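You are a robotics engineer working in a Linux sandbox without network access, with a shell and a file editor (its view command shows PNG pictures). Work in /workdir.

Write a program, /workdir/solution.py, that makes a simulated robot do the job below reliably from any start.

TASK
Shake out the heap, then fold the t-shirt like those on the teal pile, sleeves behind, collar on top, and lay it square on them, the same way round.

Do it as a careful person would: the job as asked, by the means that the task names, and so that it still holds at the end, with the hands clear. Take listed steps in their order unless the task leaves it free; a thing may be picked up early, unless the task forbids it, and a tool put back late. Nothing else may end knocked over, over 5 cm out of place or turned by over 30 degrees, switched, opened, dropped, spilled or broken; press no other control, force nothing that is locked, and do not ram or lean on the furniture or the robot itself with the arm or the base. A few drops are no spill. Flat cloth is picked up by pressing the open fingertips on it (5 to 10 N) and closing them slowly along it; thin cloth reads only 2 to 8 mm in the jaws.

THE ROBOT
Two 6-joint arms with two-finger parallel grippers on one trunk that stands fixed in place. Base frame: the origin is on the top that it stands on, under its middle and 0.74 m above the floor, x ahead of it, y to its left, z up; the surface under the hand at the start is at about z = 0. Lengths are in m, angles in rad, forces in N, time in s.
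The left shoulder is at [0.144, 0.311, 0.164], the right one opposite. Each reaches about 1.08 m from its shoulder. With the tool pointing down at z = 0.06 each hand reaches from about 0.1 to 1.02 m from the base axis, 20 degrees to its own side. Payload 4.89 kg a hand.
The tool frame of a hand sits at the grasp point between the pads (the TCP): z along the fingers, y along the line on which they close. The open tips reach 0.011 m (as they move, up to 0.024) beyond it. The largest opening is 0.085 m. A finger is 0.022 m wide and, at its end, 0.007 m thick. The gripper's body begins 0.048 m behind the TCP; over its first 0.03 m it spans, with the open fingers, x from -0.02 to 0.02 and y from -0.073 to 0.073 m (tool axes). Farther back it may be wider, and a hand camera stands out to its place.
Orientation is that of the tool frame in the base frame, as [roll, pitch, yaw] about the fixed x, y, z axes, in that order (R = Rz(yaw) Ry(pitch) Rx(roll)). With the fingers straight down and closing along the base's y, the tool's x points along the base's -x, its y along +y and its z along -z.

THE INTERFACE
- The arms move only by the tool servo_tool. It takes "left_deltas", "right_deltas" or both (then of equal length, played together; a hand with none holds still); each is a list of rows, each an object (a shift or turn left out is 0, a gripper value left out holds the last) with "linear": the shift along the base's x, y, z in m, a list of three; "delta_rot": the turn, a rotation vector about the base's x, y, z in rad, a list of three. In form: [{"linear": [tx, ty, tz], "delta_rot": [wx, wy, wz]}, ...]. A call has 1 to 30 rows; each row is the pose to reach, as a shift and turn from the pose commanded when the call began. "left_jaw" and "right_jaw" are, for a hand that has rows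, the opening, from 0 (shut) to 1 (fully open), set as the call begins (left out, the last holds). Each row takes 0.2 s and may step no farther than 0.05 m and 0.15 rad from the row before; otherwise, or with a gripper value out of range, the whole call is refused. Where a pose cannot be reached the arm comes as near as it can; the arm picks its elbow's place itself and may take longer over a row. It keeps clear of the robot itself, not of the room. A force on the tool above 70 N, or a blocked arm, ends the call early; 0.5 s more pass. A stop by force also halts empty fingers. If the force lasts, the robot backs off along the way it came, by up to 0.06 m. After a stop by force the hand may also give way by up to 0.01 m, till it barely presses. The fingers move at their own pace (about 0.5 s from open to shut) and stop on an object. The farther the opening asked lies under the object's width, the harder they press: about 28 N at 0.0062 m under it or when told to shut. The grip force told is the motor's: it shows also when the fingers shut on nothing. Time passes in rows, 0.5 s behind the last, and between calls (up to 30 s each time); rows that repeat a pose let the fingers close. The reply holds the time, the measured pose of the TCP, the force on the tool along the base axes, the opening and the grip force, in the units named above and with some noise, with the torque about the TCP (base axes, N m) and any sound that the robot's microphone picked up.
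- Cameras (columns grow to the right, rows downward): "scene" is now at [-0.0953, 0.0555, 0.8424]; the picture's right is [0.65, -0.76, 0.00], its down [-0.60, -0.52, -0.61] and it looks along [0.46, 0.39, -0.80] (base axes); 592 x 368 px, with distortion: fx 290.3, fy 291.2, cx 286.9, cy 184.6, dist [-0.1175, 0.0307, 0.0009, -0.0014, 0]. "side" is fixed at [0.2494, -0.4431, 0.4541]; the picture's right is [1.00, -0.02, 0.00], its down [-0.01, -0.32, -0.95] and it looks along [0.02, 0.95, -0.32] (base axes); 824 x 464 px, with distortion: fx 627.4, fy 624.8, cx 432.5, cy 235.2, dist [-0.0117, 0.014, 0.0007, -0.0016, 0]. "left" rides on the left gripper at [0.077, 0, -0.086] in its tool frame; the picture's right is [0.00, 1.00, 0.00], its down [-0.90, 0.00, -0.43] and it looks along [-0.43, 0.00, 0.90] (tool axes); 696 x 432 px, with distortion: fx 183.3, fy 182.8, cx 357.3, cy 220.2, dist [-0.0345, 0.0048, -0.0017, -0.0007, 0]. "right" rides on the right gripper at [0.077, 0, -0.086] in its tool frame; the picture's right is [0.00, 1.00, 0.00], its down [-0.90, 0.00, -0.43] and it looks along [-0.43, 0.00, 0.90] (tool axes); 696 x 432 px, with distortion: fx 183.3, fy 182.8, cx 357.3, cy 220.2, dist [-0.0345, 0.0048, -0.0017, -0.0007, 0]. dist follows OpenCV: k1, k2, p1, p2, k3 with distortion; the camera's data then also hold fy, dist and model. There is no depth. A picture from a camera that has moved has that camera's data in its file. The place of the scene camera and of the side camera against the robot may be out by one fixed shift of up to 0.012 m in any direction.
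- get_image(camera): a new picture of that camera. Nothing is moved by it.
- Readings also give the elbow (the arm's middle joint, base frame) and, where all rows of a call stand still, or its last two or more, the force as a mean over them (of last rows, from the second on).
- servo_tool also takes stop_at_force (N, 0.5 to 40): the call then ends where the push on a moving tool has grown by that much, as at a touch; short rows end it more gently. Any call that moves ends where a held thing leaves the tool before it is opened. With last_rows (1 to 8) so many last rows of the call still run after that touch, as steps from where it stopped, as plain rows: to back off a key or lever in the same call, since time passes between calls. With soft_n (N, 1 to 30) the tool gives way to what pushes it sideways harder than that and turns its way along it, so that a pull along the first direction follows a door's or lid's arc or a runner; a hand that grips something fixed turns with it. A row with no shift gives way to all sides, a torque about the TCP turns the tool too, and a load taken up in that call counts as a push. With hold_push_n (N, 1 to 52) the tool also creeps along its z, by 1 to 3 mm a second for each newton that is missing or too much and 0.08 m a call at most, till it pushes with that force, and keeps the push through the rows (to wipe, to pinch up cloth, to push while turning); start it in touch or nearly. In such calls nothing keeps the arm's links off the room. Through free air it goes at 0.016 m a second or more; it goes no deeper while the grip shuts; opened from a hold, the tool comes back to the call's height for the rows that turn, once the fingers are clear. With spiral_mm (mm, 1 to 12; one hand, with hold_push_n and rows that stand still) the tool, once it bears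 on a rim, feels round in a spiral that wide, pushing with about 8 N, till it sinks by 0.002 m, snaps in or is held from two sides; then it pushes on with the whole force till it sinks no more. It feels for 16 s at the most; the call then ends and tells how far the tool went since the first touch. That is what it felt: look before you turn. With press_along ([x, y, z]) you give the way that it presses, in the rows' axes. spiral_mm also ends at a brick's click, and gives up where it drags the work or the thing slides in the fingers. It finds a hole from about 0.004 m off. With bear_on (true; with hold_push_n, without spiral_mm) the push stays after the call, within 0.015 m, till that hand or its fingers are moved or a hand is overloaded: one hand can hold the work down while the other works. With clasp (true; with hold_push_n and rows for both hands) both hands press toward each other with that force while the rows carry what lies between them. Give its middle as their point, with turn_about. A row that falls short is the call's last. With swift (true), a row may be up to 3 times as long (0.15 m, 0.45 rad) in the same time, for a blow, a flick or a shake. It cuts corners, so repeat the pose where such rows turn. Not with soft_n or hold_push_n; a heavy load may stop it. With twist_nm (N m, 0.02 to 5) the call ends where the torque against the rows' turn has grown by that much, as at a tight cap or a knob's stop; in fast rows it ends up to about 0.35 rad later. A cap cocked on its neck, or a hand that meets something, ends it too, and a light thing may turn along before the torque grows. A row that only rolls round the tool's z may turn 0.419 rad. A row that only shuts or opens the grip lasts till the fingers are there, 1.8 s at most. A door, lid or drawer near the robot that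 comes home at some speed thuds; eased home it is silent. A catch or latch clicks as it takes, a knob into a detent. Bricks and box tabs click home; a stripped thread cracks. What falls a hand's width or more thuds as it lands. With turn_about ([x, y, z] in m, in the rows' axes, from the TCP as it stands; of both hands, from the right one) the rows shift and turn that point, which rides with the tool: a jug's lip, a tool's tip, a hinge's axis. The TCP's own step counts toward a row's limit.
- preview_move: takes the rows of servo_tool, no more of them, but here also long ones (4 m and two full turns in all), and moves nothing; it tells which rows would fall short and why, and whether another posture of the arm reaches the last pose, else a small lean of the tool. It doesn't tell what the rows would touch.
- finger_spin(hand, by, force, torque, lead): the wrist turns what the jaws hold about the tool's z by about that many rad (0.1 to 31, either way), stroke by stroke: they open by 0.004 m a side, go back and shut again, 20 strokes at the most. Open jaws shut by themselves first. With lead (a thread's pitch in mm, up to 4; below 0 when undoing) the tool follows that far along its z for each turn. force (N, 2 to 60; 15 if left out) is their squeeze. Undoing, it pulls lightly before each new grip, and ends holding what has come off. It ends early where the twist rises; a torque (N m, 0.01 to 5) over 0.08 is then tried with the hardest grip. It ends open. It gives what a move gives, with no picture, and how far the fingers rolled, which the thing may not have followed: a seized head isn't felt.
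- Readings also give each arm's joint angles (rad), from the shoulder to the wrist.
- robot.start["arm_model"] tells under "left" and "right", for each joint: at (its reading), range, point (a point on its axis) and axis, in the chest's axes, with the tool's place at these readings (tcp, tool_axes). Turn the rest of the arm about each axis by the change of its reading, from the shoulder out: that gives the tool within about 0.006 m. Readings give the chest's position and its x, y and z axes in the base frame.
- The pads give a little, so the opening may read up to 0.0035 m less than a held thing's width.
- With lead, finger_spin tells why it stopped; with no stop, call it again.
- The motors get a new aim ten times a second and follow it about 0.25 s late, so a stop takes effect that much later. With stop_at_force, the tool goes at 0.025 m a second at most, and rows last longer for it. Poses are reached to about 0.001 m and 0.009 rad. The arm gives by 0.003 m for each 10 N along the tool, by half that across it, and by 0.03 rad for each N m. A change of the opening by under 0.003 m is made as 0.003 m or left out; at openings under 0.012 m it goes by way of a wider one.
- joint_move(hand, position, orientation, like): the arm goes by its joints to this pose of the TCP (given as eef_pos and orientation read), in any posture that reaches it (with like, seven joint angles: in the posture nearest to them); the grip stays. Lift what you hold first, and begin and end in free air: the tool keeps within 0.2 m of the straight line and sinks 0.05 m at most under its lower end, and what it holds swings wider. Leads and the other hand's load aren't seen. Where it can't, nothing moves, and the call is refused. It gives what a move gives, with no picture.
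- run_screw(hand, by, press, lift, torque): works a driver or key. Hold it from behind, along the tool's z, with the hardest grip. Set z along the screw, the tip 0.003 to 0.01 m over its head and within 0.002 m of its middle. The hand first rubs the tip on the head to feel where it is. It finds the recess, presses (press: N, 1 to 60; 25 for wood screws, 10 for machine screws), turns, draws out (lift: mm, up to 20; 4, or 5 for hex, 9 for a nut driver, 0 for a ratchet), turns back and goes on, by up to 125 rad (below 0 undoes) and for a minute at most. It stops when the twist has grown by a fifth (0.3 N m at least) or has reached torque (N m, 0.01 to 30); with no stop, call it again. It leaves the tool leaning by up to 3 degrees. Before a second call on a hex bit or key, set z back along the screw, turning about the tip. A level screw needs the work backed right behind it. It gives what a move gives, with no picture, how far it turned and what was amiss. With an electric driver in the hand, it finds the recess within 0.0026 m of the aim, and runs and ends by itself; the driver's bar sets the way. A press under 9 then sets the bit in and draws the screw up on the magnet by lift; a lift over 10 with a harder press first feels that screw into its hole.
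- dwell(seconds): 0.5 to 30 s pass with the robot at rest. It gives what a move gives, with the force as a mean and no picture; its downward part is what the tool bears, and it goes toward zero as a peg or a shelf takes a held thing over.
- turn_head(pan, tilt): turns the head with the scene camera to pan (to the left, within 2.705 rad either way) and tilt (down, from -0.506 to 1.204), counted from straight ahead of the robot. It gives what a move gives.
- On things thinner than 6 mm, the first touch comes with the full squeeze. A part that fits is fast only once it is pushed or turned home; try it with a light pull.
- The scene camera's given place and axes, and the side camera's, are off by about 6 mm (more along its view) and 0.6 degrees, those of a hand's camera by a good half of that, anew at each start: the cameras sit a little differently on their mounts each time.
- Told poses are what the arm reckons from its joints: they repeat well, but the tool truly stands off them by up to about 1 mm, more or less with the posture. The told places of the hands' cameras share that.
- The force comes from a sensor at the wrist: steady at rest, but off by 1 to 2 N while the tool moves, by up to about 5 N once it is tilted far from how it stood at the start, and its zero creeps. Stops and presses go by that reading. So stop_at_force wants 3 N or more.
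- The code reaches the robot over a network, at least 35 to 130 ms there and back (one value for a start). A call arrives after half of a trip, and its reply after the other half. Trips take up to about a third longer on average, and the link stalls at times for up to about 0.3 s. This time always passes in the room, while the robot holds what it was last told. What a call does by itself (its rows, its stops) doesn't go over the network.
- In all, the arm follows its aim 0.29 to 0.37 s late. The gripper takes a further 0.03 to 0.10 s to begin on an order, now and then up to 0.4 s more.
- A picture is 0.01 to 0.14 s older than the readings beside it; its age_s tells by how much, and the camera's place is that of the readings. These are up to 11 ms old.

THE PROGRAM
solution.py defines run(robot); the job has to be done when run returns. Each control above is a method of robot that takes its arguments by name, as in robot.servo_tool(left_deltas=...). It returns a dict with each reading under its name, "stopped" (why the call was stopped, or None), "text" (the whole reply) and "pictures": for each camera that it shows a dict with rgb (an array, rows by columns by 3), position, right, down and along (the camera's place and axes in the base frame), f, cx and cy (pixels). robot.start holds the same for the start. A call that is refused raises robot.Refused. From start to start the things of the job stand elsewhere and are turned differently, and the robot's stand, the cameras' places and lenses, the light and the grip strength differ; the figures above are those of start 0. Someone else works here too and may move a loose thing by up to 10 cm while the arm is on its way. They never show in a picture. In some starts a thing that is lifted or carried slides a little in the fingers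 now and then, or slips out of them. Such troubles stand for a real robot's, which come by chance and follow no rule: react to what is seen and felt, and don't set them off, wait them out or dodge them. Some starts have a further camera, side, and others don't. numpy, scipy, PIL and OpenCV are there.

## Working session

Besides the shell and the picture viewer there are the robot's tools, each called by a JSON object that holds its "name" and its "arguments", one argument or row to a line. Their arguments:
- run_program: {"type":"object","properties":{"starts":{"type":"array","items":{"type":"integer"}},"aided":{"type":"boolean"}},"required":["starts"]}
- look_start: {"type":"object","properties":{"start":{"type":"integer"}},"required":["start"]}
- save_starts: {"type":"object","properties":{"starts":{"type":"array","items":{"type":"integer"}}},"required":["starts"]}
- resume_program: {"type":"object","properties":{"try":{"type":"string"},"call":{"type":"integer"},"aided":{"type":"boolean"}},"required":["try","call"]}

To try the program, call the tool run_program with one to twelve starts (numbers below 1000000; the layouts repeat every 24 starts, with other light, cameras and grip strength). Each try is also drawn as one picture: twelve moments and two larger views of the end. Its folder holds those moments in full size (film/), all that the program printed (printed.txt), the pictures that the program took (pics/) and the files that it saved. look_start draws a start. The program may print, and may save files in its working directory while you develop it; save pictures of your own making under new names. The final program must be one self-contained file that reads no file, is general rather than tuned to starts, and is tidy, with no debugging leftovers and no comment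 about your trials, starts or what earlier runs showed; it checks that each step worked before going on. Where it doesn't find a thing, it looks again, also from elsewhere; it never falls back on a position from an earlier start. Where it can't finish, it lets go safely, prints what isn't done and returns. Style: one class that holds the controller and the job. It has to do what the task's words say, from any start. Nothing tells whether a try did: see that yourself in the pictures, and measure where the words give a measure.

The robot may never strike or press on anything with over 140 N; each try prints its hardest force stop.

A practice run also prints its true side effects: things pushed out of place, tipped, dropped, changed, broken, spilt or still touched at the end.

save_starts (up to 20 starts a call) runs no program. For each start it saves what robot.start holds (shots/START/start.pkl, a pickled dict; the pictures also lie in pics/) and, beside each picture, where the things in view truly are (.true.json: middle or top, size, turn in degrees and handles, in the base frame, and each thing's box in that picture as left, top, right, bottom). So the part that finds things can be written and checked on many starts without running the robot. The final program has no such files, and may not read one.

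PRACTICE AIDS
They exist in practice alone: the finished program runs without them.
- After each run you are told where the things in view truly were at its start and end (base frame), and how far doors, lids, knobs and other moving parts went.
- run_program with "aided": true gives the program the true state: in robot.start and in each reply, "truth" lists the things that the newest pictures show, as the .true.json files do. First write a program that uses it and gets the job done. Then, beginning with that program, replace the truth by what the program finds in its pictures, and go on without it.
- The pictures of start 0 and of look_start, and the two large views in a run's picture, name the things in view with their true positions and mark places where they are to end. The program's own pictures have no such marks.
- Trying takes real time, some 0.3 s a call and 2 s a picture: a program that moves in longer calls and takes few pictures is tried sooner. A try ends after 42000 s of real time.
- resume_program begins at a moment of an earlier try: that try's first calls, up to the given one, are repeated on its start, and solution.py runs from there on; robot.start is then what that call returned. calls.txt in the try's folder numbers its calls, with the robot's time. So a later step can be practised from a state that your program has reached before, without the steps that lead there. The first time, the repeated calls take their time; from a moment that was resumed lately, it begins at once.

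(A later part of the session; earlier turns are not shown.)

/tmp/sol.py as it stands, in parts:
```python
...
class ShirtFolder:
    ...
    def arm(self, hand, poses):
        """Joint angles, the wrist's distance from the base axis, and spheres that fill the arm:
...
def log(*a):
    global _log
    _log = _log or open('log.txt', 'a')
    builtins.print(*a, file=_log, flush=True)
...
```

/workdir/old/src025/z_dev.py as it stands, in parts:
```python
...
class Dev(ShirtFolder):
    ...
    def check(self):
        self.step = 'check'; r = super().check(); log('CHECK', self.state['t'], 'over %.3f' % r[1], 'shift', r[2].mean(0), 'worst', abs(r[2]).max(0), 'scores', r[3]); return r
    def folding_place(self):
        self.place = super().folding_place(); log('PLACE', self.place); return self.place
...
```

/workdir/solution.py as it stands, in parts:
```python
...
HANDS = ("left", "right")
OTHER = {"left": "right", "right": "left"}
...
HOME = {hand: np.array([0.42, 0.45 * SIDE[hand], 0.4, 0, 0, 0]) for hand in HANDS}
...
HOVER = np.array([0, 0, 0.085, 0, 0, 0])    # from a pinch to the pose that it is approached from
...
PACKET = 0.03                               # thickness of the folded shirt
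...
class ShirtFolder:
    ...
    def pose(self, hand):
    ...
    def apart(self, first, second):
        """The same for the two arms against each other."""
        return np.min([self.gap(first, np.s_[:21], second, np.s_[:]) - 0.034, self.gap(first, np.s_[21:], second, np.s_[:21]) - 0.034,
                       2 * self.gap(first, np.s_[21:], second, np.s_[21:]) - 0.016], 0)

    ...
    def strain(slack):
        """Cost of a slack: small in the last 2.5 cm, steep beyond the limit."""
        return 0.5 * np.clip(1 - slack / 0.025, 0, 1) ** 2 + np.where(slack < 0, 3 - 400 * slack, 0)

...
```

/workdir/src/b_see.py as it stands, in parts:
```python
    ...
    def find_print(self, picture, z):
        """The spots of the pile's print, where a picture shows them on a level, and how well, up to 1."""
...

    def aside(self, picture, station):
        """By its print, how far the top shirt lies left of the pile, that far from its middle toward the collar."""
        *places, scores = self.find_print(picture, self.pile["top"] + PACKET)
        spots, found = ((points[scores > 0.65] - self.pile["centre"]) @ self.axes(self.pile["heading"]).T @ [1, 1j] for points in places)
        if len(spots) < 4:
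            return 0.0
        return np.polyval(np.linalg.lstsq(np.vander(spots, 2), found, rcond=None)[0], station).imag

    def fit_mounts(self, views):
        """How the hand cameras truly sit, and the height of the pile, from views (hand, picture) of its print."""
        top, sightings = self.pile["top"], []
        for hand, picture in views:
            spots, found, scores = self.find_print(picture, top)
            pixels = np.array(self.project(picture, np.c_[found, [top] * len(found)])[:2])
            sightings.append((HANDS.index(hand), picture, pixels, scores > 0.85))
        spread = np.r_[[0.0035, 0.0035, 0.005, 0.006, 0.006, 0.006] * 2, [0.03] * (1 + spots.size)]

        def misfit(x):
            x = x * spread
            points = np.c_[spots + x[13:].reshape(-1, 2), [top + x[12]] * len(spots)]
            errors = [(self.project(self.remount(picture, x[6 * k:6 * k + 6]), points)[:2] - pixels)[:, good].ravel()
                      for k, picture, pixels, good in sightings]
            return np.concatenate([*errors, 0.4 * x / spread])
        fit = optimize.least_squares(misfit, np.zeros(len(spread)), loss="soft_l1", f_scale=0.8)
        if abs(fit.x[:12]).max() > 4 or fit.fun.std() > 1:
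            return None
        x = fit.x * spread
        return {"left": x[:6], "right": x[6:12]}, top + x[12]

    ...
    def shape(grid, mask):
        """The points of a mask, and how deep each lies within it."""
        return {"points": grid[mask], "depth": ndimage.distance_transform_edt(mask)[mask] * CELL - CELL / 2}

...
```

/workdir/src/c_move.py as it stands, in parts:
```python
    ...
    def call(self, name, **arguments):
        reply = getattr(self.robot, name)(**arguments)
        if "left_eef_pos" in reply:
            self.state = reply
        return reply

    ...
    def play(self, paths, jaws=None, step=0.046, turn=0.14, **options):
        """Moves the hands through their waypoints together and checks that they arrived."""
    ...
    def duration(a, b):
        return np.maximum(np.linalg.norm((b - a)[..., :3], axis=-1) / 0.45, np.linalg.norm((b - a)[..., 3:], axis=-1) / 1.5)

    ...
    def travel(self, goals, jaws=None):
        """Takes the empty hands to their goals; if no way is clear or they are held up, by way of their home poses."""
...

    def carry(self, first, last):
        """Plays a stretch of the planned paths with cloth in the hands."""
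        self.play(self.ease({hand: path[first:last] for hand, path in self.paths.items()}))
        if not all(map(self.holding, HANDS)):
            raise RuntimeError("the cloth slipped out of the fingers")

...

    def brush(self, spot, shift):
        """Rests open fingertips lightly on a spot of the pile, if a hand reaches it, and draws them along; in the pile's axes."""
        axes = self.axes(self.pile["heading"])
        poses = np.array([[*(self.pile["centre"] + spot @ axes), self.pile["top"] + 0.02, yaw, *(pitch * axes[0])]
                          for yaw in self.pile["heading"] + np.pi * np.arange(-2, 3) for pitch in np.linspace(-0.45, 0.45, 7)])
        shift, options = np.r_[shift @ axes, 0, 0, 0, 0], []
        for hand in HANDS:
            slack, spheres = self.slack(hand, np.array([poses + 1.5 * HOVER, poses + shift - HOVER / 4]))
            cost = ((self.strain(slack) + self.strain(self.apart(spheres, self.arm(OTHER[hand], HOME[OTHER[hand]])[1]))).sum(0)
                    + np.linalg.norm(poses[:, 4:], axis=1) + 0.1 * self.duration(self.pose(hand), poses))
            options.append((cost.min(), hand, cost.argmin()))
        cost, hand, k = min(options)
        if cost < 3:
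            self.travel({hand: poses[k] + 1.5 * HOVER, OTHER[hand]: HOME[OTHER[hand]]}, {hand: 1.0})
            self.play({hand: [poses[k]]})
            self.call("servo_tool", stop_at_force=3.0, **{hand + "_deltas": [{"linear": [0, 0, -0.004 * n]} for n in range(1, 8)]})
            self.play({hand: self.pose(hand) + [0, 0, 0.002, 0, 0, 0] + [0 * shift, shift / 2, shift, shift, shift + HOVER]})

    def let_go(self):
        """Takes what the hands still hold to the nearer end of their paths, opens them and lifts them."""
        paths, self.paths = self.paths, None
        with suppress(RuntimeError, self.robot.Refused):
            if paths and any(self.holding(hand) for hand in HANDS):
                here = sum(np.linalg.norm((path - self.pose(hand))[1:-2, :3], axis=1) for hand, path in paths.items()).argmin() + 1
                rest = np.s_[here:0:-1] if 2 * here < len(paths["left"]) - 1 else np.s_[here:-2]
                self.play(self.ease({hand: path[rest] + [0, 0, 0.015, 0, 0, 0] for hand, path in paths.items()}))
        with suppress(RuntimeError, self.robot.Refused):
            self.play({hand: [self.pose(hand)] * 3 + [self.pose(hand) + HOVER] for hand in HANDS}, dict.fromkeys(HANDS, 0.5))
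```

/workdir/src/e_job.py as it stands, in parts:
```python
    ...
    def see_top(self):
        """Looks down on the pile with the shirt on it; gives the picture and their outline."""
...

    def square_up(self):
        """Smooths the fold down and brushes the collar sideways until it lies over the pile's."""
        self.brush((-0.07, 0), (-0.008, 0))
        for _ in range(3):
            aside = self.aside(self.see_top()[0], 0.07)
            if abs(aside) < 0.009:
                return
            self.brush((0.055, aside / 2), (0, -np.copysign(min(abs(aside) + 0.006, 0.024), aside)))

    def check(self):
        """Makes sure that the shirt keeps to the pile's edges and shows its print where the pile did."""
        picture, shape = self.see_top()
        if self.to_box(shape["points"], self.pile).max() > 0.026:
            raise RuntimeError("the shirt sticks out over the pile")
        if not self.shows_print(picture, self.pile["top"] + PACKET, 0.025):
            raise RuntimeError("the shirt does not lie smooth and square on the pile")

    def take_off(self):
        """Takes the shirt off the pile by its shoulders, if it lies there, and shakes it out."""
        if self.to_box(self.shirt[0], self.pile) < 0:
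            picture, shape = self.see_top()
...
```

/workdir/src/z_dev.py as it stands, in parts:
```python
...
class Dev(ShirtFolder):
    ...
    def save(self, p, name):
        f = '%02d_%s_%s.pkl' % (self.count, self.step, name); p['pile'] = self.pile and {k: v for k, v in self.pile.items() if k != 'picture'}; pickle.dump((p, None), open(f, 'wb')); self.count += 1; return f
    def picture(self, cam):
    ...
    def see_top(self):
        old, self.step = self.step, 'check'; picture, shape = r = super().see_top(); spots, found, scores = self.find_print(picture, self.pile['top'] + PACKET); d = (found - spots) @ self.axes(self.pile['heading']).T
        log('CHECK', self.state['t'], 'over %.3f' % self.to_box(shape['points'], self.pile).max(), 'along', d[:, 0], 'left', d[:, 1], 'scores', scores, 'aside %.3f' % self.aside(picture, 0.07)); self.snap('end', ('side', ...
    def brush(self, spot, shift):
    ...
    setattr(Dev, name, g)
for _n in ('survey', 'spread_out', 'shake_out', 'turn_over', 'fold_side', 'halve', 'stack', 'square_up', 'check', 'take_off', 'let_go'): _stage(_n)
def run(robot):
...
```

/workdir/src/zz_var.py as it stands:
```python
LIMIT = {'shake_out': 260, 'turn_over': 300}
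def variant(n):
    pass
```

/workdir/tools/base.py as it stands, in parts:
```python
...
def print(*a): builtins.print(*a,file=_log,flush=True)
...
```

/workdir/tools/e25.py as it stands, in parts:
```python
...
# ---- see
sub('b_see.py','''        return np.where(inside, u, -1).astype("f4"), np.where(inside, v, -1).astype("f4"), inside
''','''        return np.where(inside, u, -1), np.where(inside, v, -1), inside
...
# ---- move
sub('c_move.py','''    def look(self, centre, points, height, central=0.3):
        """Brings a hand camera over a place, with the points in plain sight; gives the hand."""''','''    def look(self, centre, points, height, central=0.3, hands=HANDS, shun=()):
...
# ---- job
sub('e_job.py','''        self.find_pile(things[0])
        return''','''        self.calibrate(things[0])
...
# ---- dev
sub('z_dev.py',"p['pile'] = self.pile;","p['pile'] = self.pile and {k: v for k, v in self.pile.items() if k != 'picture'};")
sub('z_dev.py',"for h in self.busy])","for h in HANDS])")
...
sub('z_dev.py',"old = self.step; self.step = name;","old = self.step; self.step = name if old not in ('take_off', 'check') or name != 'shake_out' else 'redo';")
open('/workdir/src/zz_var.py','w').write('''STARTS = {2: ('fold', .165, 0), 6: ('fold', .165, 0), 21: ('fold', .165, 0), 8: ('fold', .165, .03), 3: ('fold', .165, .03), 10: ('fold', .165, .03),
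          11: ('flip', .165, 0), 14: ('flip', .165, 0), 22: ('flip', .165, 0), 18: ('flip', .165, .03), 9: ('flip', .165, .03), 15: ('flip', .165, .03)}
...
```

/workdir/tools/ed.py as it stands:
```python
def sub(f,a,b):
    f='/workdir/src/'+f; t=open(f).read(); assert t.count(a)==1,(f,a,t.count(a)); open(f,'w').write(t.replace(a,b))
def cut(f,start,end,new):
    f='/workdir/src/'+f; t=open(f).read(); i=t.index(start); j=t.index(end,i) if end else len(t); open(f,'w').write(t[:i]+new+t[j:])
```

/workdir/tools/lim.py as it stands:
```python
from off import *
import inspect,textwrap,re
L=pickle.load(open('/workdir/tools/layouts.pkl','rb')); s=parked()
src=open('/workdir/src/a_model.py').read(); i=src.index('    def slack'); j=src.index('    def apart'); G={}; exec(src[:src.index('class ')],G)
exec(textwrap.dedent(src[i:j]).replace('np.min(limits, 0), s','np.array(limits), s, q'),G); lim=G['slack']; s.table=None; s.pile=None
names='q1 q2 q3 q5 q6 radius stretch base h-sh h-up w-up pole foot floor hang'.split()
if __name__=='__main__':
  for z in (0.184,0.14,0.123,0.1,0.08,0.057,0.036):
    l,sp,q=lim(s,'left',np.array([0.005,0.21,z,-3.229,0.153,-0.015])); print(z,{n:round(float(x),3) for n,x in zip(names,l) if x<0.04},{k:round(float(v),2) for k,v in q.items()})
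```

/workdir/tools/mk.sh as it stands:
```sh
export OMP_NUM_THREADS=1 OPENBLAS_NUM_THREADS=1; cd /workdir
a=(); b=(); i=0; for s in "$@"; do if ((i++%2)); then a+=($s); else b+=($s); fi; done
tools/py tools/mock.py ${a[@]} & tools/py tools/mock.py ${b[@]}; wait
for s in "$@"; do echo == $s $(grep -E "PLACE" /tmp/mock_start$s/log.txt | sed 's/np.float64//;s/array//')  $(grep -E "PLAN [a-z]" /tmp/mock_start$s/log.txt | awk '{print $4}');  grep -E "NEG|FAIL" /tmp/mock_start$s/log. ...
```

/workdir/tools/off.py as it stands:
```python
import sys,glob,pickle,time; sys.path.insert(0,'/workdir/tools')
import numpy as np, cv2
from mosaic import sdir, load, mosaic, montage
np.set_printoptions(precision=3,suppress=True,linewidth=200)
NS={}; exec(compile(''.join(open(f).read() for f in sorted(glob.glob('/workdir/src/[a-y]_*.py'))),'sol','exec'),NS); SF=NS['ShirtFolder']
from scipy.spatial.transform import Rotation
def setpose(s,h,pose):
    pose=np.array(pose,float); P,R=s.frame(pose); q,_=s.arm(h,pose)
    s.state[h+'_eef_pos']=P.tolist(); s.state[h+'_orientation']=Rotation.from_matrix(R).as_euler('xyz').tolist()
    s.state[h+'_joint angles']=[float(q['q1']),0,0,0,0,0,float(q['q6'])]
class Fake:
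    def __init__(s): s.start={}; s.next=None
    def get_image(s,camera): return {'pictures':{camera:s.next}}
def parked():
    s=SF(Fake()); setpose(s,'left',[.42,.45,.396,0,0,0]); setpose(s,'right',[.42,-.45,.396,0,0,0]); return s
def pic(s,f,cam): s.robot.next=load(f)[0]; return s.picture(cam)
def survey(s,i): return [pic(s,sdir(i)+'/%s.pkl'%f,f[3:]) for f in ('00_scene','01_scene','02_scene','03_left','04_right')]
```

```bash
cd /workdir && cat > tools/lim2.py <<'EOF'
from lim import *
R=s.RADII
def pair(sp):
    d=np.linalg.norm(sp[17:,None]-sp[:2],axis=-1)-R[17:,None]-R[:2]; i,j=np.unravel_index(d.argmin(),d.shape); return round(float(d.min()),4),int(i)+17,int(j)
print(pair(lim(s,'left',np.array([0.005,0.21,0.123,-3.229,0.153,-0.015]))[1]))
out=[]
for f in glob.glob('/workdir/runs/0[23]*/log.txt'):
    step=''
    for l in open(f):
        if l.startswith('STEP'): step=l.split()[1]
        if l.startswith('    servo') or l.startswith('PLAN   '):
            items=re.findall(r'([LR]) \[([^\]]+)\]',l) if l[0]==' ' else [(l.split()[1][0].upper(),x) for x in re.findall(r'\[([^\]]+)\]',l)]
            for h,x in items:
                try: p=np.array(x.split(),float)
                except ValueError: continue
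                if len(p)!=6 or np.hypot(p[0]-.06,abs(p[1])-.42)>0.35: continue
                out.append((pair(s.arm('left' if h=='L' else 'right',p)[1]),f.split('/')[3],step,l[:4],p.tolist()))
for o in sorted(out)[:30]: print(o)
EOF
tools/py tools/lim2.py; grep -l "fell short" runs/02[3-9]*/log.txt runs/03*/log.txt; ls tools
```

```text
(0.034, 26, 1)
((0.0221, 26, 1), '027_start1034', 'stack', 'PLAN', [0.047, -0.264, 0.069, 1.493, 0.63, 0.469])
((0.0265, 26, 1), '027_start1034', 'stack', '    ', [0.048, -0.264, 0.069, 1.496, 0.663, 0.507])
((0.0278, 24, 0), '027_start1042', 'stack', 'PLAN', [0.017, -0.25, 0.071, 1.409, -0.149, 0.273])
((0.0278, 24, 0), '038_start1094', 'stack', 'PLAN', [-0.04, -0.254, 0.076, 1.413, -0.272, -0.024])
((0.0285, 23, 0), '034_start1064', 'stack', 'PLAN', [0.013, -0.255, 0.079, 1.469, -0.148, 0.282])
((0.0288, 23, 0), '034_start1064', 'stack', '    ', [0.013, -0.255, 0.079, 1.469, -0.151, 0.283])
((0.0292, 21, 0), '025_start18', 'shake_out', 'PLAN', [0.128, -0.255, 0.048, 2.233, -0.03, 0.135])
((0.0293, 24, 0), '025_start6', 'stack', 'PLAN', [-0.006, -0.264, 0.071, 1.577, -0.57, -0.001])
((0.0296, 23, 0), '038_start1081', 'stack', 'PLAN', [0.026, -0.253, 0.077, 1.634, -0.147, 0.306])
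((0.0298, 23, 1), '026_start1031', 'turn_over', 'PLAN', [0.047, -0.244, 0.012, 1.047, 0.052, 0.39])
((0.0299, 21, 0), '025_start18', 'shake_out', '    ', [0.128, -0.255, 0.092, 2.232, -0.037, 0.137])
((0.0304, 23, 0), '038_start1091', 'stack', 'PLAN', [0.063, -0.246, 0.076, 1.554, -0.147, 0.294])
((0.031, 22, 1), '034_start1059', 'shake_out', '    ', [0.23, -0.481, 0.041, -3.093, 0.142, -0.204])
((0.031, 23, 0), '027_start1033', 'stack', 'PLAN', [0.024, -0.249, 0.07, 1.626, -0.147, 0.305])
((0.031, 24, 0), '025_start10', 'stack', 'PLAN', [0.011, -0.251, 0.071, 1.464, -0.569, 0.016])
((0.031, 26, 0), '022_start20', 'let_go', '    ', [0.075, -0.254, 0.149, 2.726, 0.493, 0.308])
((0.0313, 26, 0), '022_start20', 'stack', '    ', [0.075, -0.254, 0.149, 2.726, 0.494, 0.31])
((0.0316, 24, 0), '027_start1046', 'stack', 'PLAN', [-0.041, -0.249, 0.071, 1.413, -0.272, -0.024])
((0.0331, 25, 1), '024_start1', 'stack', 'PLAN', [0.158, -0.241, 0.052, 3.283, 0.021, 0.052])
((0.0331, 26, 0), '025_start18', 'shake_out', '    ', [0.126, -0.254, 0.135, 2.232, -0.021, 0.135])
((0.0338, 24, 0), '025_start18', 'stack', 'PLAN', [-0.023, -0.23, 0.07, 1.433, -0.271, -0.021])
((0.0339, 21, 1), '024_start3', 'shake_out', '    ', [0.23, -0.485, 0.04, 0.117, 0.148, -0.203])
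((0.0339, 24, 1), '022_start2', 'stack', 'PLAN', [0.151, -0.276, 0.054, -0.124, 0.493, 0.208])
((0.034, 26, 1), '038_start1084', 'square_up', '    ', [0.005, 0.21, 0.123, -3.229, 0.153, -0.015])
((0.0341, 23, 0), '038_start1092', 'stack', '    ', [0.072, -0.26, 0.076, 1.794, -0.152, 0.331])
((0.0341, 24, 0), '038_start1094', 'stack', '    ', [-0.04, -0.255, 0.077, 1.42, -0.319, -0.02])
((0.0345, 26, 1), '038_start1084', 'square_up', '    ', [0.005, 0.21, 0.126, -3.234, 0.151, -0.014])
((0.0346, 26, 0), '022_start0', 'stack', 'PLAN', [0.075, -0.278, 0.056, 3.079, 0.317, 0.46])
((0.0348, 23, 0), '038_start1092', 'stack', 'PLAN', [0.072, -0.259, 0.075, 1.797, -0.151, 0.331])
((0.035, 22, 1), '023_start3', 'shake_out', '    ', [0.23, -0.486, 0.04, -3.086, 0.147, -0.202])
runs/024_start13/log.txt
runs/025_start18/log.txt
runs/025_start3/log.txt
runs/026_start1025/log.txt
runs/038_start1084/log.txt
allplans.sh
base.py
br.py
bundle.py
calib.py
calib2.py
calib3.py
cam.py
down.py
e1.py
e25.py
e25b.py
ed.py
exp1.py
exp2.py
exp3.py
exp_head.py
fin.py
grid.py
hang.py
hemtest.py
kin.py
last.sh
layouts.pkl
leans.py
lim.py
lim2.py
mk.sh
mock.py
mont.py
mosaic.py
off.py
ov.py
places.py
plans.py
posture.py
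py
res.py
show.py
sides.py
sleeves.py
stackplan.py
t1.py
tables.pkl
tr.py
truth.py
v.py
zoom.py
```

```bash
cd /workdir && for d in runs/038*; do echo $d $(sed -n '/STEP square_up/,$p' $d/log.txt | grep TRUTH | grep -o "'top_z': [0-9.]*" | awk '$2>0.05{print $2}'); done; ls runs/038*/*endsi* | cut -d/ -f2 | uniq -c; cat tools/zoom.py; grep TRUTH runs/038_start1081/log.txt | tail -1
```

```text
runs/038_start1081 0.084 0.082 0.08 0.08
runs/038_start1082 0.081 0.08 0.08 0.08
runs/038_start1084 0.084 0.084 0.084
runs/038_start1085 0.081 0.078 0.08 0.08
runs/038_start1087 0.084 0.079 0.079 0.079
runs/038_start1089 0.08 0.079 0.078 0.078
runs/038_start1091 0.087 0.084 0.081 0.081
runs/038_start1092 0.083 0.081 0.081
runs/038_start1093 0.076 0.076 0.076
runs/038_start1094 0.084 0.078 0.076 0.076
runs/038_start1095 0.085 0.085 0.085
runs/038_start1102 0.081 0.08 0.08
      4 038_start1081
      4 038_start1082
      3 038_start1084
      4 038_start1085
      4 038_start1087
      4 038_start1089
      4 038_start1091
      3 038_start1092
      3 038_start1093
      4 038_start1094
      3 038_start1095
      3 038_start1102
"""zoom.py run starts name... : crops of raw pictures round the pile, with the pile's axis and a vertical over it"""
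from off import *
import os
s=parked(); ims=[];lab=[]
for n in sys.argv[2].split(','):
    d='/workdir/runs/%s_start%s'%(sys.argv[1],n)
    for name in sys.argv[3:]:
        fs=sorted(glob.glob(d+'/[0-9][0-9]_'+name+'*.pkl'))
        if not fs: ims.append(np.zeros((400,400,3),'u1')); lab.append(n); continue
        p=load(fs[-1])[0]; P=p['pile']
        for k in ('position','right','down','along'): p[k]=np.array(p[k])
        c=np.r_[P['centre'],float(os.environ.get('Z',0.15))]; z=c-p['position']; D=np.linalg.norm(z); z/=D; x=np.cross(z,[0,0,1]); x/=np.linalg.norm(x); y=np.cross(z,x)
        R=float(os.environ.get('R',0.22)); W=int(os.environ.get('W',450)); A=float(os.environ.get('A',1)); t=np.linspace(-R,R,W); ty=np.linspace(-R*A,R*A,int(W*A))
        u,v,_=s.project(p,c+t[None,:,None]*x+ty[:,None,None]*y); im=cv2.remap(p['rgb'],u.astype('f4'),v.astype('f4'),cv2.INTER_CUBIC)
        ims.append(np.clip(im[...,::-1]*1.4,0,255).astype('u1')); lab.append(n+' '+name)
cv2.imwrite('/workdir/view/a.png',montage(ims,int(os.environ.get('C',len(sys.argv)-3)),W,lab))
TRUTH [{'name': 'snowflake t-shirt', 'centre': [0.064, -0.185, 0.057], 'corners': [[-0.031, -0.111, 0.064], [-0.015, -0.279, 0.059], [0.176, -0.265, 0.047], [0.179, -0.114, 0.045]], 'top_z': 0.08, 'own_corners': [[0.141, -0.158, 0.043], [0.162, -0.214, 0.043], [0.089, -0.167, 0.059], [0.079, -0.219, 0.063]], 'lies_open': 0.26, 'neck': [0.182, -0.169, 0.043]}, {'name': 'folded teal t-shirt', 'centre': [0.083, -0.181, 0.031], 'size': [0.189, 0.229, 0.021], 'yaw': -83.0, 'tilt': 0, 'foot_top_z': [0.021, 0.042]}, {'name': 'folded teal t-shirt', 'centre': [0.092, -0.175, 0.01], 'size': [0.189, 0.229, 0.021], 'yaw': -84.0, 'tilt': 0, 'foot_top_z': [-0.002, 0.022]}]
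```

```bash
cd /workdir && Z=0.045 R=0.17 A=0.6 W=480 C=4 tools/py tools/zoom.py 038 1081,1082,1084,1085,1087,1089,1091,1092,1093,1094,1095,1102 check_endsi
```

```text
(no output)
```

View /workdir/view/a.png

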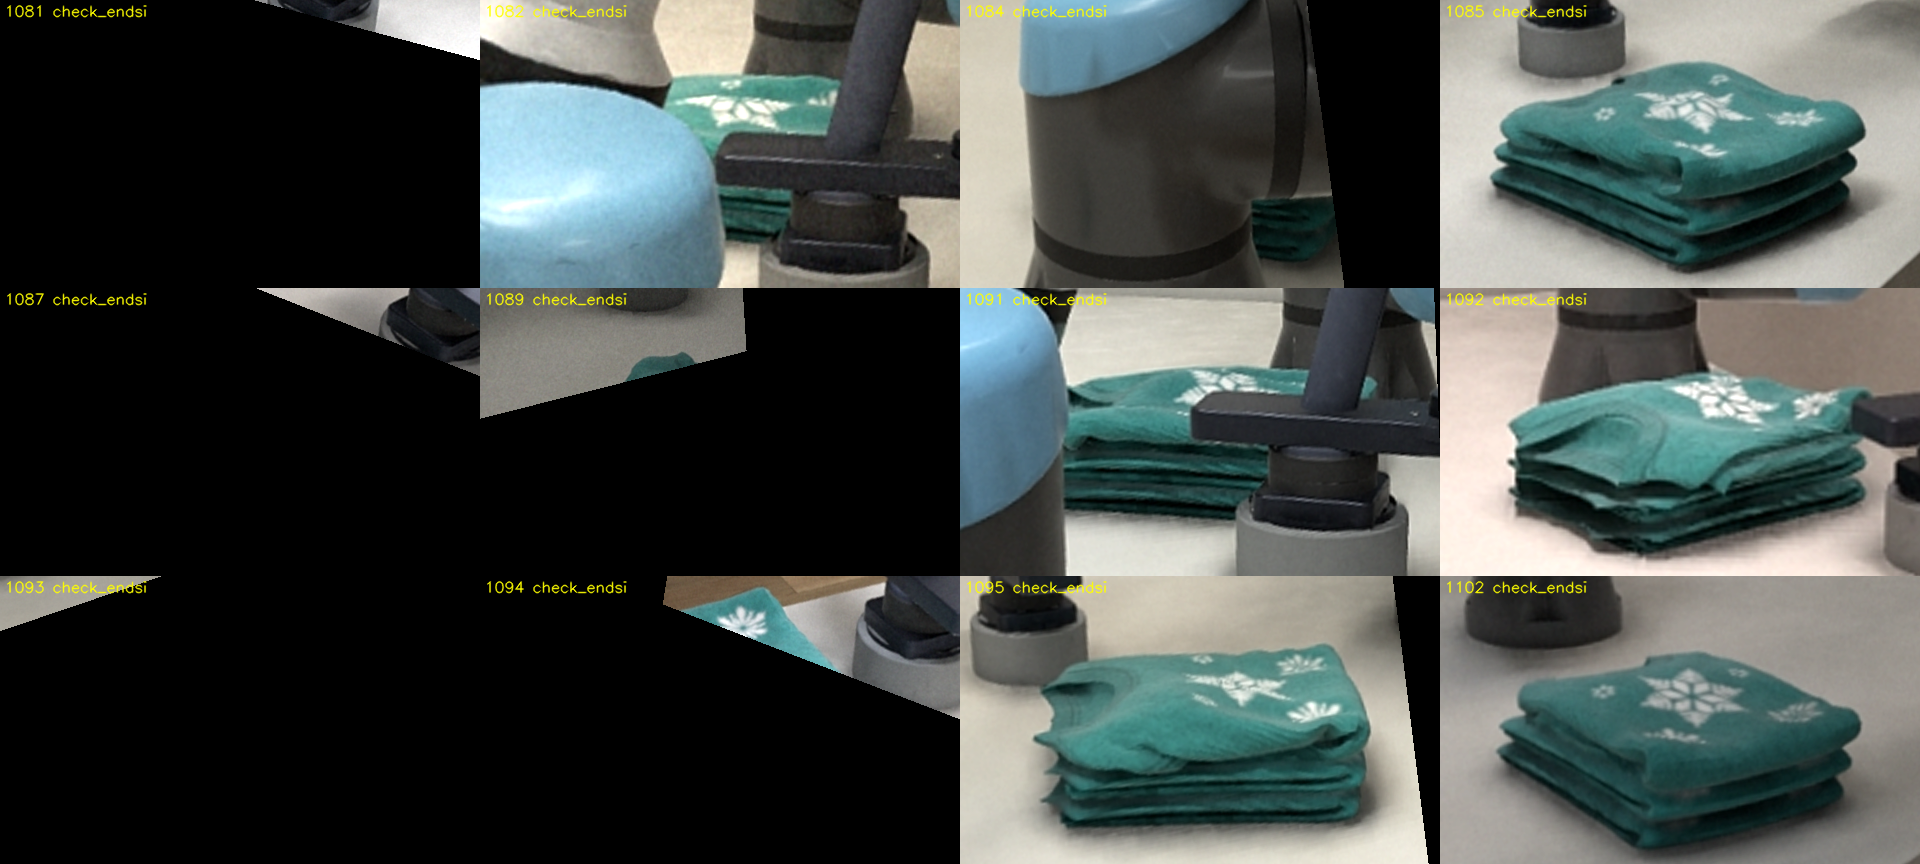

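```bash
cd /workdir && cat > tools/e1.py <<'EOF'
from ed import *
cut('e_job.py','    def square_up(self):','    def check(self):','''    def square_up(self):
        """Smooths the fold down and brushes the collar sideways until it lies over the pile's."""
        self.brush((-0.07, 0), (-0.008, 0))
        for _ in range(3):
            aside = self.aside(*self.see_top())
            if abs(aside) < 0.008:
                return
            self.brush((0.055, aside / 2), (0, -np.copysign(min(abs(aside) + 0.005, 0.024), aside)))

''')
cut('b_see.py','    def aside(','    def fit_mounts(','''    def aside(self, picture, shape):
        """How far the top shirt's shoulders lie left of the pile's, by its print and by what juts out of the outline."""
        *places, scores = self.find_print(picture, self.pile["top"] + PACKET)
        spots, found, outline = ((points - self.pile["centre"]) @ self.axes(self.pile["heading"]).T @ [1, 1j]
                                 for points in (*places, shape["points"]))
        good, across = scores > 0.65, outline.imag[abs(outline.real - 0.05) < 0.03]
        if good.sum() < 4:
            return 0.0
        fit = np.linalg.lstsq(np.vander(spots[good], 2), found[good], rcond=None)[0]
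        return (np.polyval(fit, 0.07).imag + across.min() + across.max()) / 2

''')
cut('c_move.py','    def brush(','    def let_go(','''    def brush(self, spot, shift):
        """Rests open fingertips lightly on a spot of the pile, if a hand reaches it, and draws them along; in the pile's axes."""
        axes = self.axes(self.pile["heading"])
        poses = np.array([[*(self.pile["centre"] + spot @ axes), self.pile["top"] + 0.02, yaw, *(pitch * axes[0])]
                          for yaw in self.pile["heading"] + np.pi * np.arange(-2, 3) for pitch in np.linspace(-0.45, 0.45, 7)])
        shift, options = np.r_[shift @ axes, 0, 0, 0, 0], []
        for hand in HANDS:
            slack, spheres = self.slack(hand, np.linspace(poses + 1.5 * HOVER, poses + shift - HOVER / 4, 4))
            slack = np.minimum(slack, self.apart(spheres, self.arm(OTHER[hand], HOME[OTHER[hand]])[1])).min(0)
            cost = 2 * self.strain(slack - 0.005) + np.linalg.norm(poses[:, 4:], axis=1) + 0.1 * self.duration(self.pose(hand), poses)
            options.append((cost.min(), hand, cost.argmin()))
        cost, hand, k = min(options)
        if cost < 3:
            self.travel({hand: poses[k] + 1.5 * HOVER, OTHER[hand]: HOME[OTHER[hand]]}, {hand: 1.0})
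            with suppress(RuntimeError):
                self.play({hand: [poses[k]]})
                self.call("servo_tool", stop_at_force=3.0, **{hand + "_deltas": [{"linear": [0, 0, -0.004 * n]} for n in range(1, 8)]})
                self.play({hand: self.pose(hand) + [0, 0, 0.002, 0, 0, 0] + np.outer((0, 0.5, 1), shift)})
            self.play({hand: [self.pose(hand) + HOVER]})

''')
sub('z_dev.py',"""    def carry(self, first, last):
""","""    def check(self):
        if FAULT.get('check'): FAULT['check'] -= 1; log('FAIL injected'); raise RuntimeError('injected')
        super().check()
    def carry(self, first, last):
        f = FAULT.get(self.step)
        if f:
            f[0] -= 1
            if f[0] == 0:
                log('INJECT', f); super().carry(first, f[1])
                self.play({h: [self.pose(h)] * 4 for h in f[2]}, dict.fromkeys(f[2], 0.35)); raise RuntimeError('injected')
""")
sub('z_dev.py',"'square_up', 'check',","'square_up',")
sub('z_dev.py',"""        super().check()
""","""        log('STEP check', self.state['t']); super().check(); log('DONE check')
""")
sub('z_dev.py',"self.aside(picture, 0.07)","self.aside(picture, shape)")
sub('z_dev.py',"'%02d_%s_%s.pkl' % (self.count,","'%02d_%s_%s.pkl' % (min(self.count, 99),")
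open('/workdir/src/zz_var.py','w').write('''LIMIT = {'shake_out': 520, 'turn_over': 560}
FAULT = {}
def variant(n):
    L, R = ('left',), ('right',)
    FAULT.update({1104: {'shake_out': [2, -5, L]}, 1107: {'shake_out': [2, -5, L + R]}, 1110: {'shake_out': [1, -7, R]},
                  1112: {'turn_over': [1, 5, L]}, 1113: {'turn_over': [1, -7, R]}, 1114: {'fold_side': [1, 4, L]},
                  1117: {'fold_side': [2, 5, R]}, 1120: {'halve': [1, 5, L]}, 1121: {'stack': [1, 6, L]}, 1125: {'stack': [2, -5, R]},
                  1122: {'check': 2}, 1127: {'check': 2}}.get(n, {}))
''')
EOF
tools/py tools/e1.py && bash tools/mk.sh 17 14 && for i in 17 14; do grep -E "BRUSH" -A2 /tmp/mock_start$i/log.txt | cut -c1-220; done; cat src/*.py > solution.py; cp -r src old/src039; df -h /workdir | tail -1; du -sh runs
```

```text
17 t 156.5 cpu 45 released 6 {('brush', 'work'): -0.019}
14 t 162.1 cpu 48 released 6 {('brush', 'work'): -0.022}
== 17 PLACE [0.4 0. ] -1.05 cpu 30 1.0 0.2 0.1 0.1 1.4 4.9
NEG right [ 0.009  0.008  0.006  0.005  0.003  0.001 -0.019] [ 0.041 -0.208  0.03   3.103 -0.45   0.017]
NEG right [-0.009 -0.009 -0.009] [ 0.041 -0.208  0.032  3.103 -0.45   0.017]
== 14 PLACE [0.36 0.08] -1.31 cpu 33 2.6 1.0 0.2 0.0 2.9 5.3
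NEG right [ 0.025  0.023  0.022  0.02   0.018 -0.002 -0.022] [-0.047 -0.195  0.03   3.035 -0.149  0.016]
NEG right [-0.012 -0.012 -0.012] [-0.047 -0.195  0.032  3.035 -0.149  0.016]
BRUSH (-0.07, 0) (-0.008, 0)
    servo_tool 9 t 148.7 real 0 L [ 0.42  0.45  0.4  -0.   -0.   -0.  ] [-1.5, -2.6, 0.0] 0.02975 R [ 0.041 -0.208  0.186  3.103 -0.45   0.017] [1.5, 2.6, 0.0] 0.085 
    servo_tool 3 t 149.9 real 0 L [ 0.42  0.45  0.4  -0.   -0.   -0.  ] [-1.5, -2.6, 0.0] 0.02975 R [ 0.041 -0.208  0.058  3.103 -0.45   0.017] [1.5, 2.6, 0.0] 0.085 
BRUSH (-0.07, 0) (-0.008, 0)
    servo_tool 9 t 154.3 real 0 L [ 0.42  0.45  0.4  -0.   -0.    0.  ] [-1.8, -2.4, 0.0] 0.02975 R [-0.047 -0.195  0.185  3.035 -0.149  0.016] [1.8, 2.4, 0.0] 0.085 
    servo_tool 3 t 155.5 real 0 L [ 0.42  0.45  0.4  -0.   -0.    0.  ] [-1.8, -2.4, 0.0] 0.02975 R [-0.047 -0.195  0.058  3.035 -0.149  0.016] [1.8, 2.4, 0.0] 0.085 
/dev/vda        252G  6.8G   75G   9% /
4.1G	runs
```

```bash
cd /workdir && sed -i 's/min(self.count, 99)/self.count/' src/z_dev.py && cat src/*.py > solution.py
```

```text
(no output)
```

{"name": "run_program", "arguments": {
  "starts": [1104,1107,1110,1112,1113,1114,1117,1120,1121,1125,1122,1127],
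  "aided": true
}}

```text
start 1104: the program ran to its end; ended at 610 s after 301 calls; force stops 0; side effects: none; picture: runs/039_start1104/film.png
truly, at the start (base frame, m): snowflake t-shirt middle [0.263, 0.258, 0.032], its own corners (two of the hem, then the upper outer ends) [[0.184, 0.251, 0.001], [0.256, 0.262, 0.001], [0.316, 0.162, 0.001], [0.205, 0.333, 0.001]], the middle of its top edge [0.347, 0.239, 0.005], 21% lying open
truly, at the end (base frame, m): snowflake t-shirt middle [0.018, -0.204, 0.056], its own corners (two of the hem, then the upper outer ends) [[0.082, -0.184, 0.047], [0.123, -0.267, 0.051], [0.079, -0.194, 0.063], [0.014, -0.218, 0.063]], the middle of its top edge [0.138, -0.22, 0.043], 26% lying open; folded teal t-shirt middle [0.036, -0.206, 0.031], turned -94.0 degrees; folded teal t-shirt middle [0.043, -0.209, 0.01], turned -95.0 degrees

start 1107: the program ran to its end; ended at 344 s after 262 calls; force stops 0; side effects: snow tee on the floor; picture: runs/039_start1107/film.png
truly, at the start (base frame, m): snowflake t-shirt middle [0.278, -0.302, 0.032], its own corners (two of the hem, then the upper outer ends) [[0.353, -0.33, 0.001], [0.283, -0.308, 0.001], [0.273, -0.192, 0.001], [0.297, -0.395, 0.001]], the middle of its top edge [0.211, -0.247, 0.005], 20% lying open; folded teal t-shirt middle [0.386, 0.198, 0.031], turned 81.0 degrees; folded teal t-shirt middle [0.379, 0.205, 0.01], turned 80.0 degrees
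truly, at the end (base frame, m): snowflake t-shirt middle [0.641, -0.446, -0.717], its own corners (two of the hem, then the upper outer ends) [[0.557, -0.51, -0.738], [0.658, -0.299, -0.738], [0.636, -0.305, -0.724], [0.678, -0.557, -0.729]], the middle of its top edge [0.693, -0.468, -0.708], 23% lying open
The shirt is not neatly folded on the pile: the shirt was not found

start 1110: the program ran to its end; ended at 588 s after 247 calls; force stops 0; side effects: none; picture: runs/039_start1110/film.png
truly, at the start (base frame, m): snowflake t-shirt middle [0.256, 0.256, 0.032], its own corners (two of the hem, then the upper outer ends) [[0.184, 0.222, 0.001], [0.249, 0.256, 0.001], [0.339, 0.182, 0.001], [0.177, 0.307, 0.001]], the middle of its top edge [0.343, 0.266, 0.005], 20% lying open; mailer leaflet middle [0.569, 0.83, 0.113], turned -90.0 degrees
truly, at the end (base frame, m): snowflake t-shirt middle [0.356, 0.18, 0.006], its own corners (two of the hem, then the upper outer ends) [[0.436, -0.069, 0.019], [0.148, 0.038, 0.014], [0.199, 0.28, 0.003], [0.574, 0.186, 0.001]], the middle of its top edge [0.371, 0.334, 0.01], 76% lying open
practice limit at turn_over

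start 1112: the program ran to its end; ended at 534 s after 235 calls; force stops 0; side effects: none; picture: runs/039_start1112/film.png
truly, at the start (base frame, m): snowflake t-shirt middle [0.211, 0.247, 0.032], its own corners (two of the hem, then the upper outer ends) [[0.139, 0.214, 0.001], [0.204, 0.248, 0.001], [0.293, 0.173, 0.001], [0.132, 0.298, 0.001]], the middle of its top edge [0.298, 0.256, 0.005], 21% lying open
truly, at the end (base frame, m): snowflake t-shirt middle [0.415, 0.094, 0.006], its own corners (two of the hem, then the upper outer ends) [[0.342, 0.08, 0.001], [0.321, 0.345, 0.011], [0.182, 0.03, 0.01], [0.655, -0.005, 0.012]], the middle of its top edge [0.418, -0.079, 0.005], 73% lying open
practice limit at shake_out

start 1113: the program ran to its end; ended at 531 s after 171 calls; force stops 0; side effects: none; picture: runs/039_start1113/film.png
truly, at the start (base frame, m): snowflake t-shirt middle [0.182, -0.235, 0.031], its own corners (two of the hem, then the upper outer ends) [[0.261, -0.229, 0.001], [0.189, -0.238, 0.001], [0.132, -0.136, 0.001], [0.238, -0.311, 0.001]], the middle of its top edge [0.098, -0.212, 0.005], 20% lying open; folded teal t-shirt middle [0.38, 0.118, 0.031], turned 91.0 degrees; folded teal t-shirt middle [0.372, 0.116, 0.01], turned 90.0 degrees
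truly, at the end (base frame, m): snowflake t-shirt middle [0.392, -0.357, 0.014], its own corners (two of the hem, then the upper outer ends) [[0.289, -0.234, 0.004], [0.17, -0.44, 0.002], [0.377, -0.185, 0.01], [0.547, -0.434, 0.051]], the middle of its top edge [0.515, -0.376, 0.048], 44% lying open; folded teal t-shirt middle [0.38, 0.118, 0.031], turned 91.0 degrees; folded teal t-shirt middle [0.372, 0.116, 0.01], turned 90.0 degrees
practice limit at shake_out

start 1114: the program ran to its end; ended at 259 s after 151 calls; force stops 0; side effects: none; picture: runs/039_start1114/film.png
truly, at the start (base frame, m): snowflake t-shirt middle [0.307, 0.222, 0.032], its own corners (two of the hem, then the upper outer ends) [[0.229, 0.207, 0.001], [0.3, 0.224, 0.001], [0.369, 0.13, 0.001], [0.242, 0.291, 0.001]], the middle of its top edge [0.393, 0.21, 0.005], 21% lying open
truly, at the end (base frame, m): snowflake t-shirt middle [0.076, -0.198, 0.058], its own corners (two of the hem, then the upper outer ends) [[0.145, -0.196, 0.048], [0.142, -0.254, 0.045], [0.121, -0.189, 0.058], [0.091, -0.16, 0.06]], the middle of its top edge [0.193, -0.21, 0.043], 27% lying open; folded teal t-shirt middle [0.09, -0.197, 0.031], turned -98.0 degrees; folded teal t-shirt middle [0.096, -0.203, 0.01], turned -99.0 degrees

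start 1117: the program ran to its end; ended at 276 s after 154 calls; force stops 0; side effects: none; picture: runs/039_start1117/film.png
truly, at the start (base frame, m): snowflake t-shirt middle [0.231, -0.241, 0.032], its own corners (two of the hem, then the upper outer ends) [[0.305, -0.271, 0.001], [0.236, -0.247, 0.001], [0.228, -0.131, 0.001], [0.249, -0.334, 0.001]], the middle of its top edge [0.165, -0.185, 0.005], 21% lying open; folded teal t-shirt middle [0.416, 0.19, 0.031], turned 87.0 degrees; folded teal t-shirt middle [0.408, 0.192, 0.01], turned 85.0 degrees
truly, at the end (base frame, m): snowflake t-shirt middle [0.432, 0.19, 0.057], its own corners (two of the hem, then the upper outer ends) [[0.356, 0.156, 0.043], [0.359, 0.244, 0.05], [0.403, 0.209, 0.056], [0.385, 0.187, 0.057]], the middle of its top edge [0.304, 0.199, 0.043], 29% lying open; folded teal t-shirt middle [0.416, 0.19, 0.031], turned 87.0 degrees; folded teal t-shirt middle [0.408, 0.192, 0.01], turned 85.0 degrees

start 1120: the program ran to its end; ended at 537 s after 243 calls; force stops 0; side effects: pressed on wally- with the arm or base; picture: runs/039_start1120/film.png
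truly, at the start (base frame, m): snowflake t-shirt middle [0.252, -0.312, 0.032], its own corners (two of the hem, then the upper outer ends) [[0.328, -0.289, 0.001], [0.26, -0.314, 0.001], [0.181, -0.228, 0.001], [0.324, -0.373, 0.001]], the middle of its top edge [0.165, -0.309, 0.005], 20% lying open; folded teal t-shirt middle [0.377, 0.182, 0.031], turned 75.0 degrees; folded teal t-shirt middle [0.371, 0.185, 0.01], turned 74.0 degrees
truly, at the end (base frame, m): snowflake t-shirt middle [0.221, -0.255, 0.007], its own corners (two of the hem, then the upper outer ends) [[0.38, -0.188, 0.015], [0.335, -0.479, 0.005], [0.403, -0.225, 0.006], [0.032, -0.118, 0.041]], the middle of its top edge [0.167, -0.112, 0.002], 53% lying open
practice limit at shake_out

start 1121: the program ran to its end; ended at 578 s after 275 calls; force stops 0; side effects: none; picture: runs/039_start1121/film.png
truly, at the start (base frame, m): snowflake t-shirt middle [0.28, 0.212, 0.032], its own corners (two of the hem, then the upper outer ends) [[0.203, 0.23, 0.001], [0.275, 0.217, 0.001], [0.3, 0.104, 0.001], [0.249, 0.301, 0.001]], the middle of its top edge [0.355, 0.166, 0.005], 21% lying open
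truly, at the end (base frame, m): snowflake t-shirt middle [0.085, -0.204, 0.058], its own corners (two of the hem, then the upper outer ends) [[0.176, -0.189, 0.05], [0.178, -0.243, 0.049], [0.105, -0.147, 0.051], [0.096, -0.243, 0.068]], the middle of its top edge [0.204, -0.214, 0.043], 24% lying open; folded teal t-shirt middle [0.104, -0.204, 0.031], turned -93.0 degrees; folded teal t-shirt middle [0.112, -0.206, 0.01], turned -94.0 degrees

start 1125: the program ran to its end; ended at 626 s after 289 calls; force stops 0; side effects: none; picture: runs/039_start1125/film.png
truly, at the start (base frame, m): snowflake t-shirt middle [0.163, -0.175, 0.032], its own corners (two of the hem, then the upper outer ends) [[0.239, -0.198, 0.001], [0.168, -0.18, 0.001], [0.152, -0.065, 0.001], [0.187, -0.266, 0.001]], the middle of its top edge [0.092, -0.124, 0.005], 21% lying open; folded teal t-shirt middle [0.353, 0.182, 0.031], turned 84.0 degrees; folded teal t-shirt middle [0.346, 0.186, 0.01], turned 83.0 degrees
truly, at the end (base frame, m): snowflake t-shirt middle [0.293, -0.167, 0.006], its own corners (two of the hem, then the upper outer ends) [[0.065, -0.196, 0.031], [0.144, 0.046, 0.01], [0.475, -0.016, 0.012], [0.329, -0.305, 0.027]], the middle of its top edge [0.463, -0.267, 0.002], 83% lying open
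practice limit at turn_over

start 1122: the program ran to its end; ended at 554 s after 261 calls; force stops 0; side effects: none; picture: runs/039_start1122/film.png
truly, at the start (base frame, m): snowflake t-shirt middle [0.253, 0.173, 0.032], its own corners (two of the hem, then the upper outer ends) [[0.175, 0.164, 0.001], [0.246, 0.177, 0.001], [0.308, 0.078, 0.001], [0.194, 0.247, 0.001]], the middle of its top edge [0.339, 0.155, 0.005], 21% lying open
truly, at the end (base frame, m): snowflake t-shirt middle [0.264, -0.072, 0.006], its own corners (two of the hem, then the upper outer ends) [[0.046, 0.076, 0.009], [0.28, 0.164, 0.002], [0.485, -0.097, 0.009], [0.326, -0.069, 0.015]], the middle of its top edge [0.311, -0.276, 0.008], 68% lying open; folded teal t-shirt middle [0.056, -0.183, 0.031], turned -99.0 degrees; folded teal t-shirt middle [0.063, -0.189, 0.01], turned -100.0 degrees
practice limit at shake_out

start 1127: the program ran to its end; ended at 531 s after 171 calls; force stops 0; side effects: none; picture: runs/039_start1127/film.png
truly, at the start (base frame, m): snowflake t-shirt middle [0.26, -0.327, 0.032], its own corners (two of the hem, then the upper outer ends) [[0.337, -0.347, 0.001], [0.266, -0.332, 0.001], [0.243, -0.218, 0.001], [0.29, -0.417, 0.001]], the middle of its top edge [0.187, -0.28, 0.005], 21% lying open; folded teal t-shirt middle [0.354, 0.112, 0.031], turned 102.0 degrees; folded teal t-shirt middle [0.346, 0.103, 0.01], turned 101.0 degrees
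truly, at the end (base frame, m): snowflake t-shirt middle [0.191, -0.25, 0.007], its own corners (two of the hem, then the upper outer ends) [[0.262, -0.236, 0.002], [0.366, -0.434, 0.002], [0.373, -0.096, 0.01], [-0.065, -0.25, 0.001]], the middle of its top edge [0.117, -0.09, 0.002], 71% lying open
practice limit at shake_out
```

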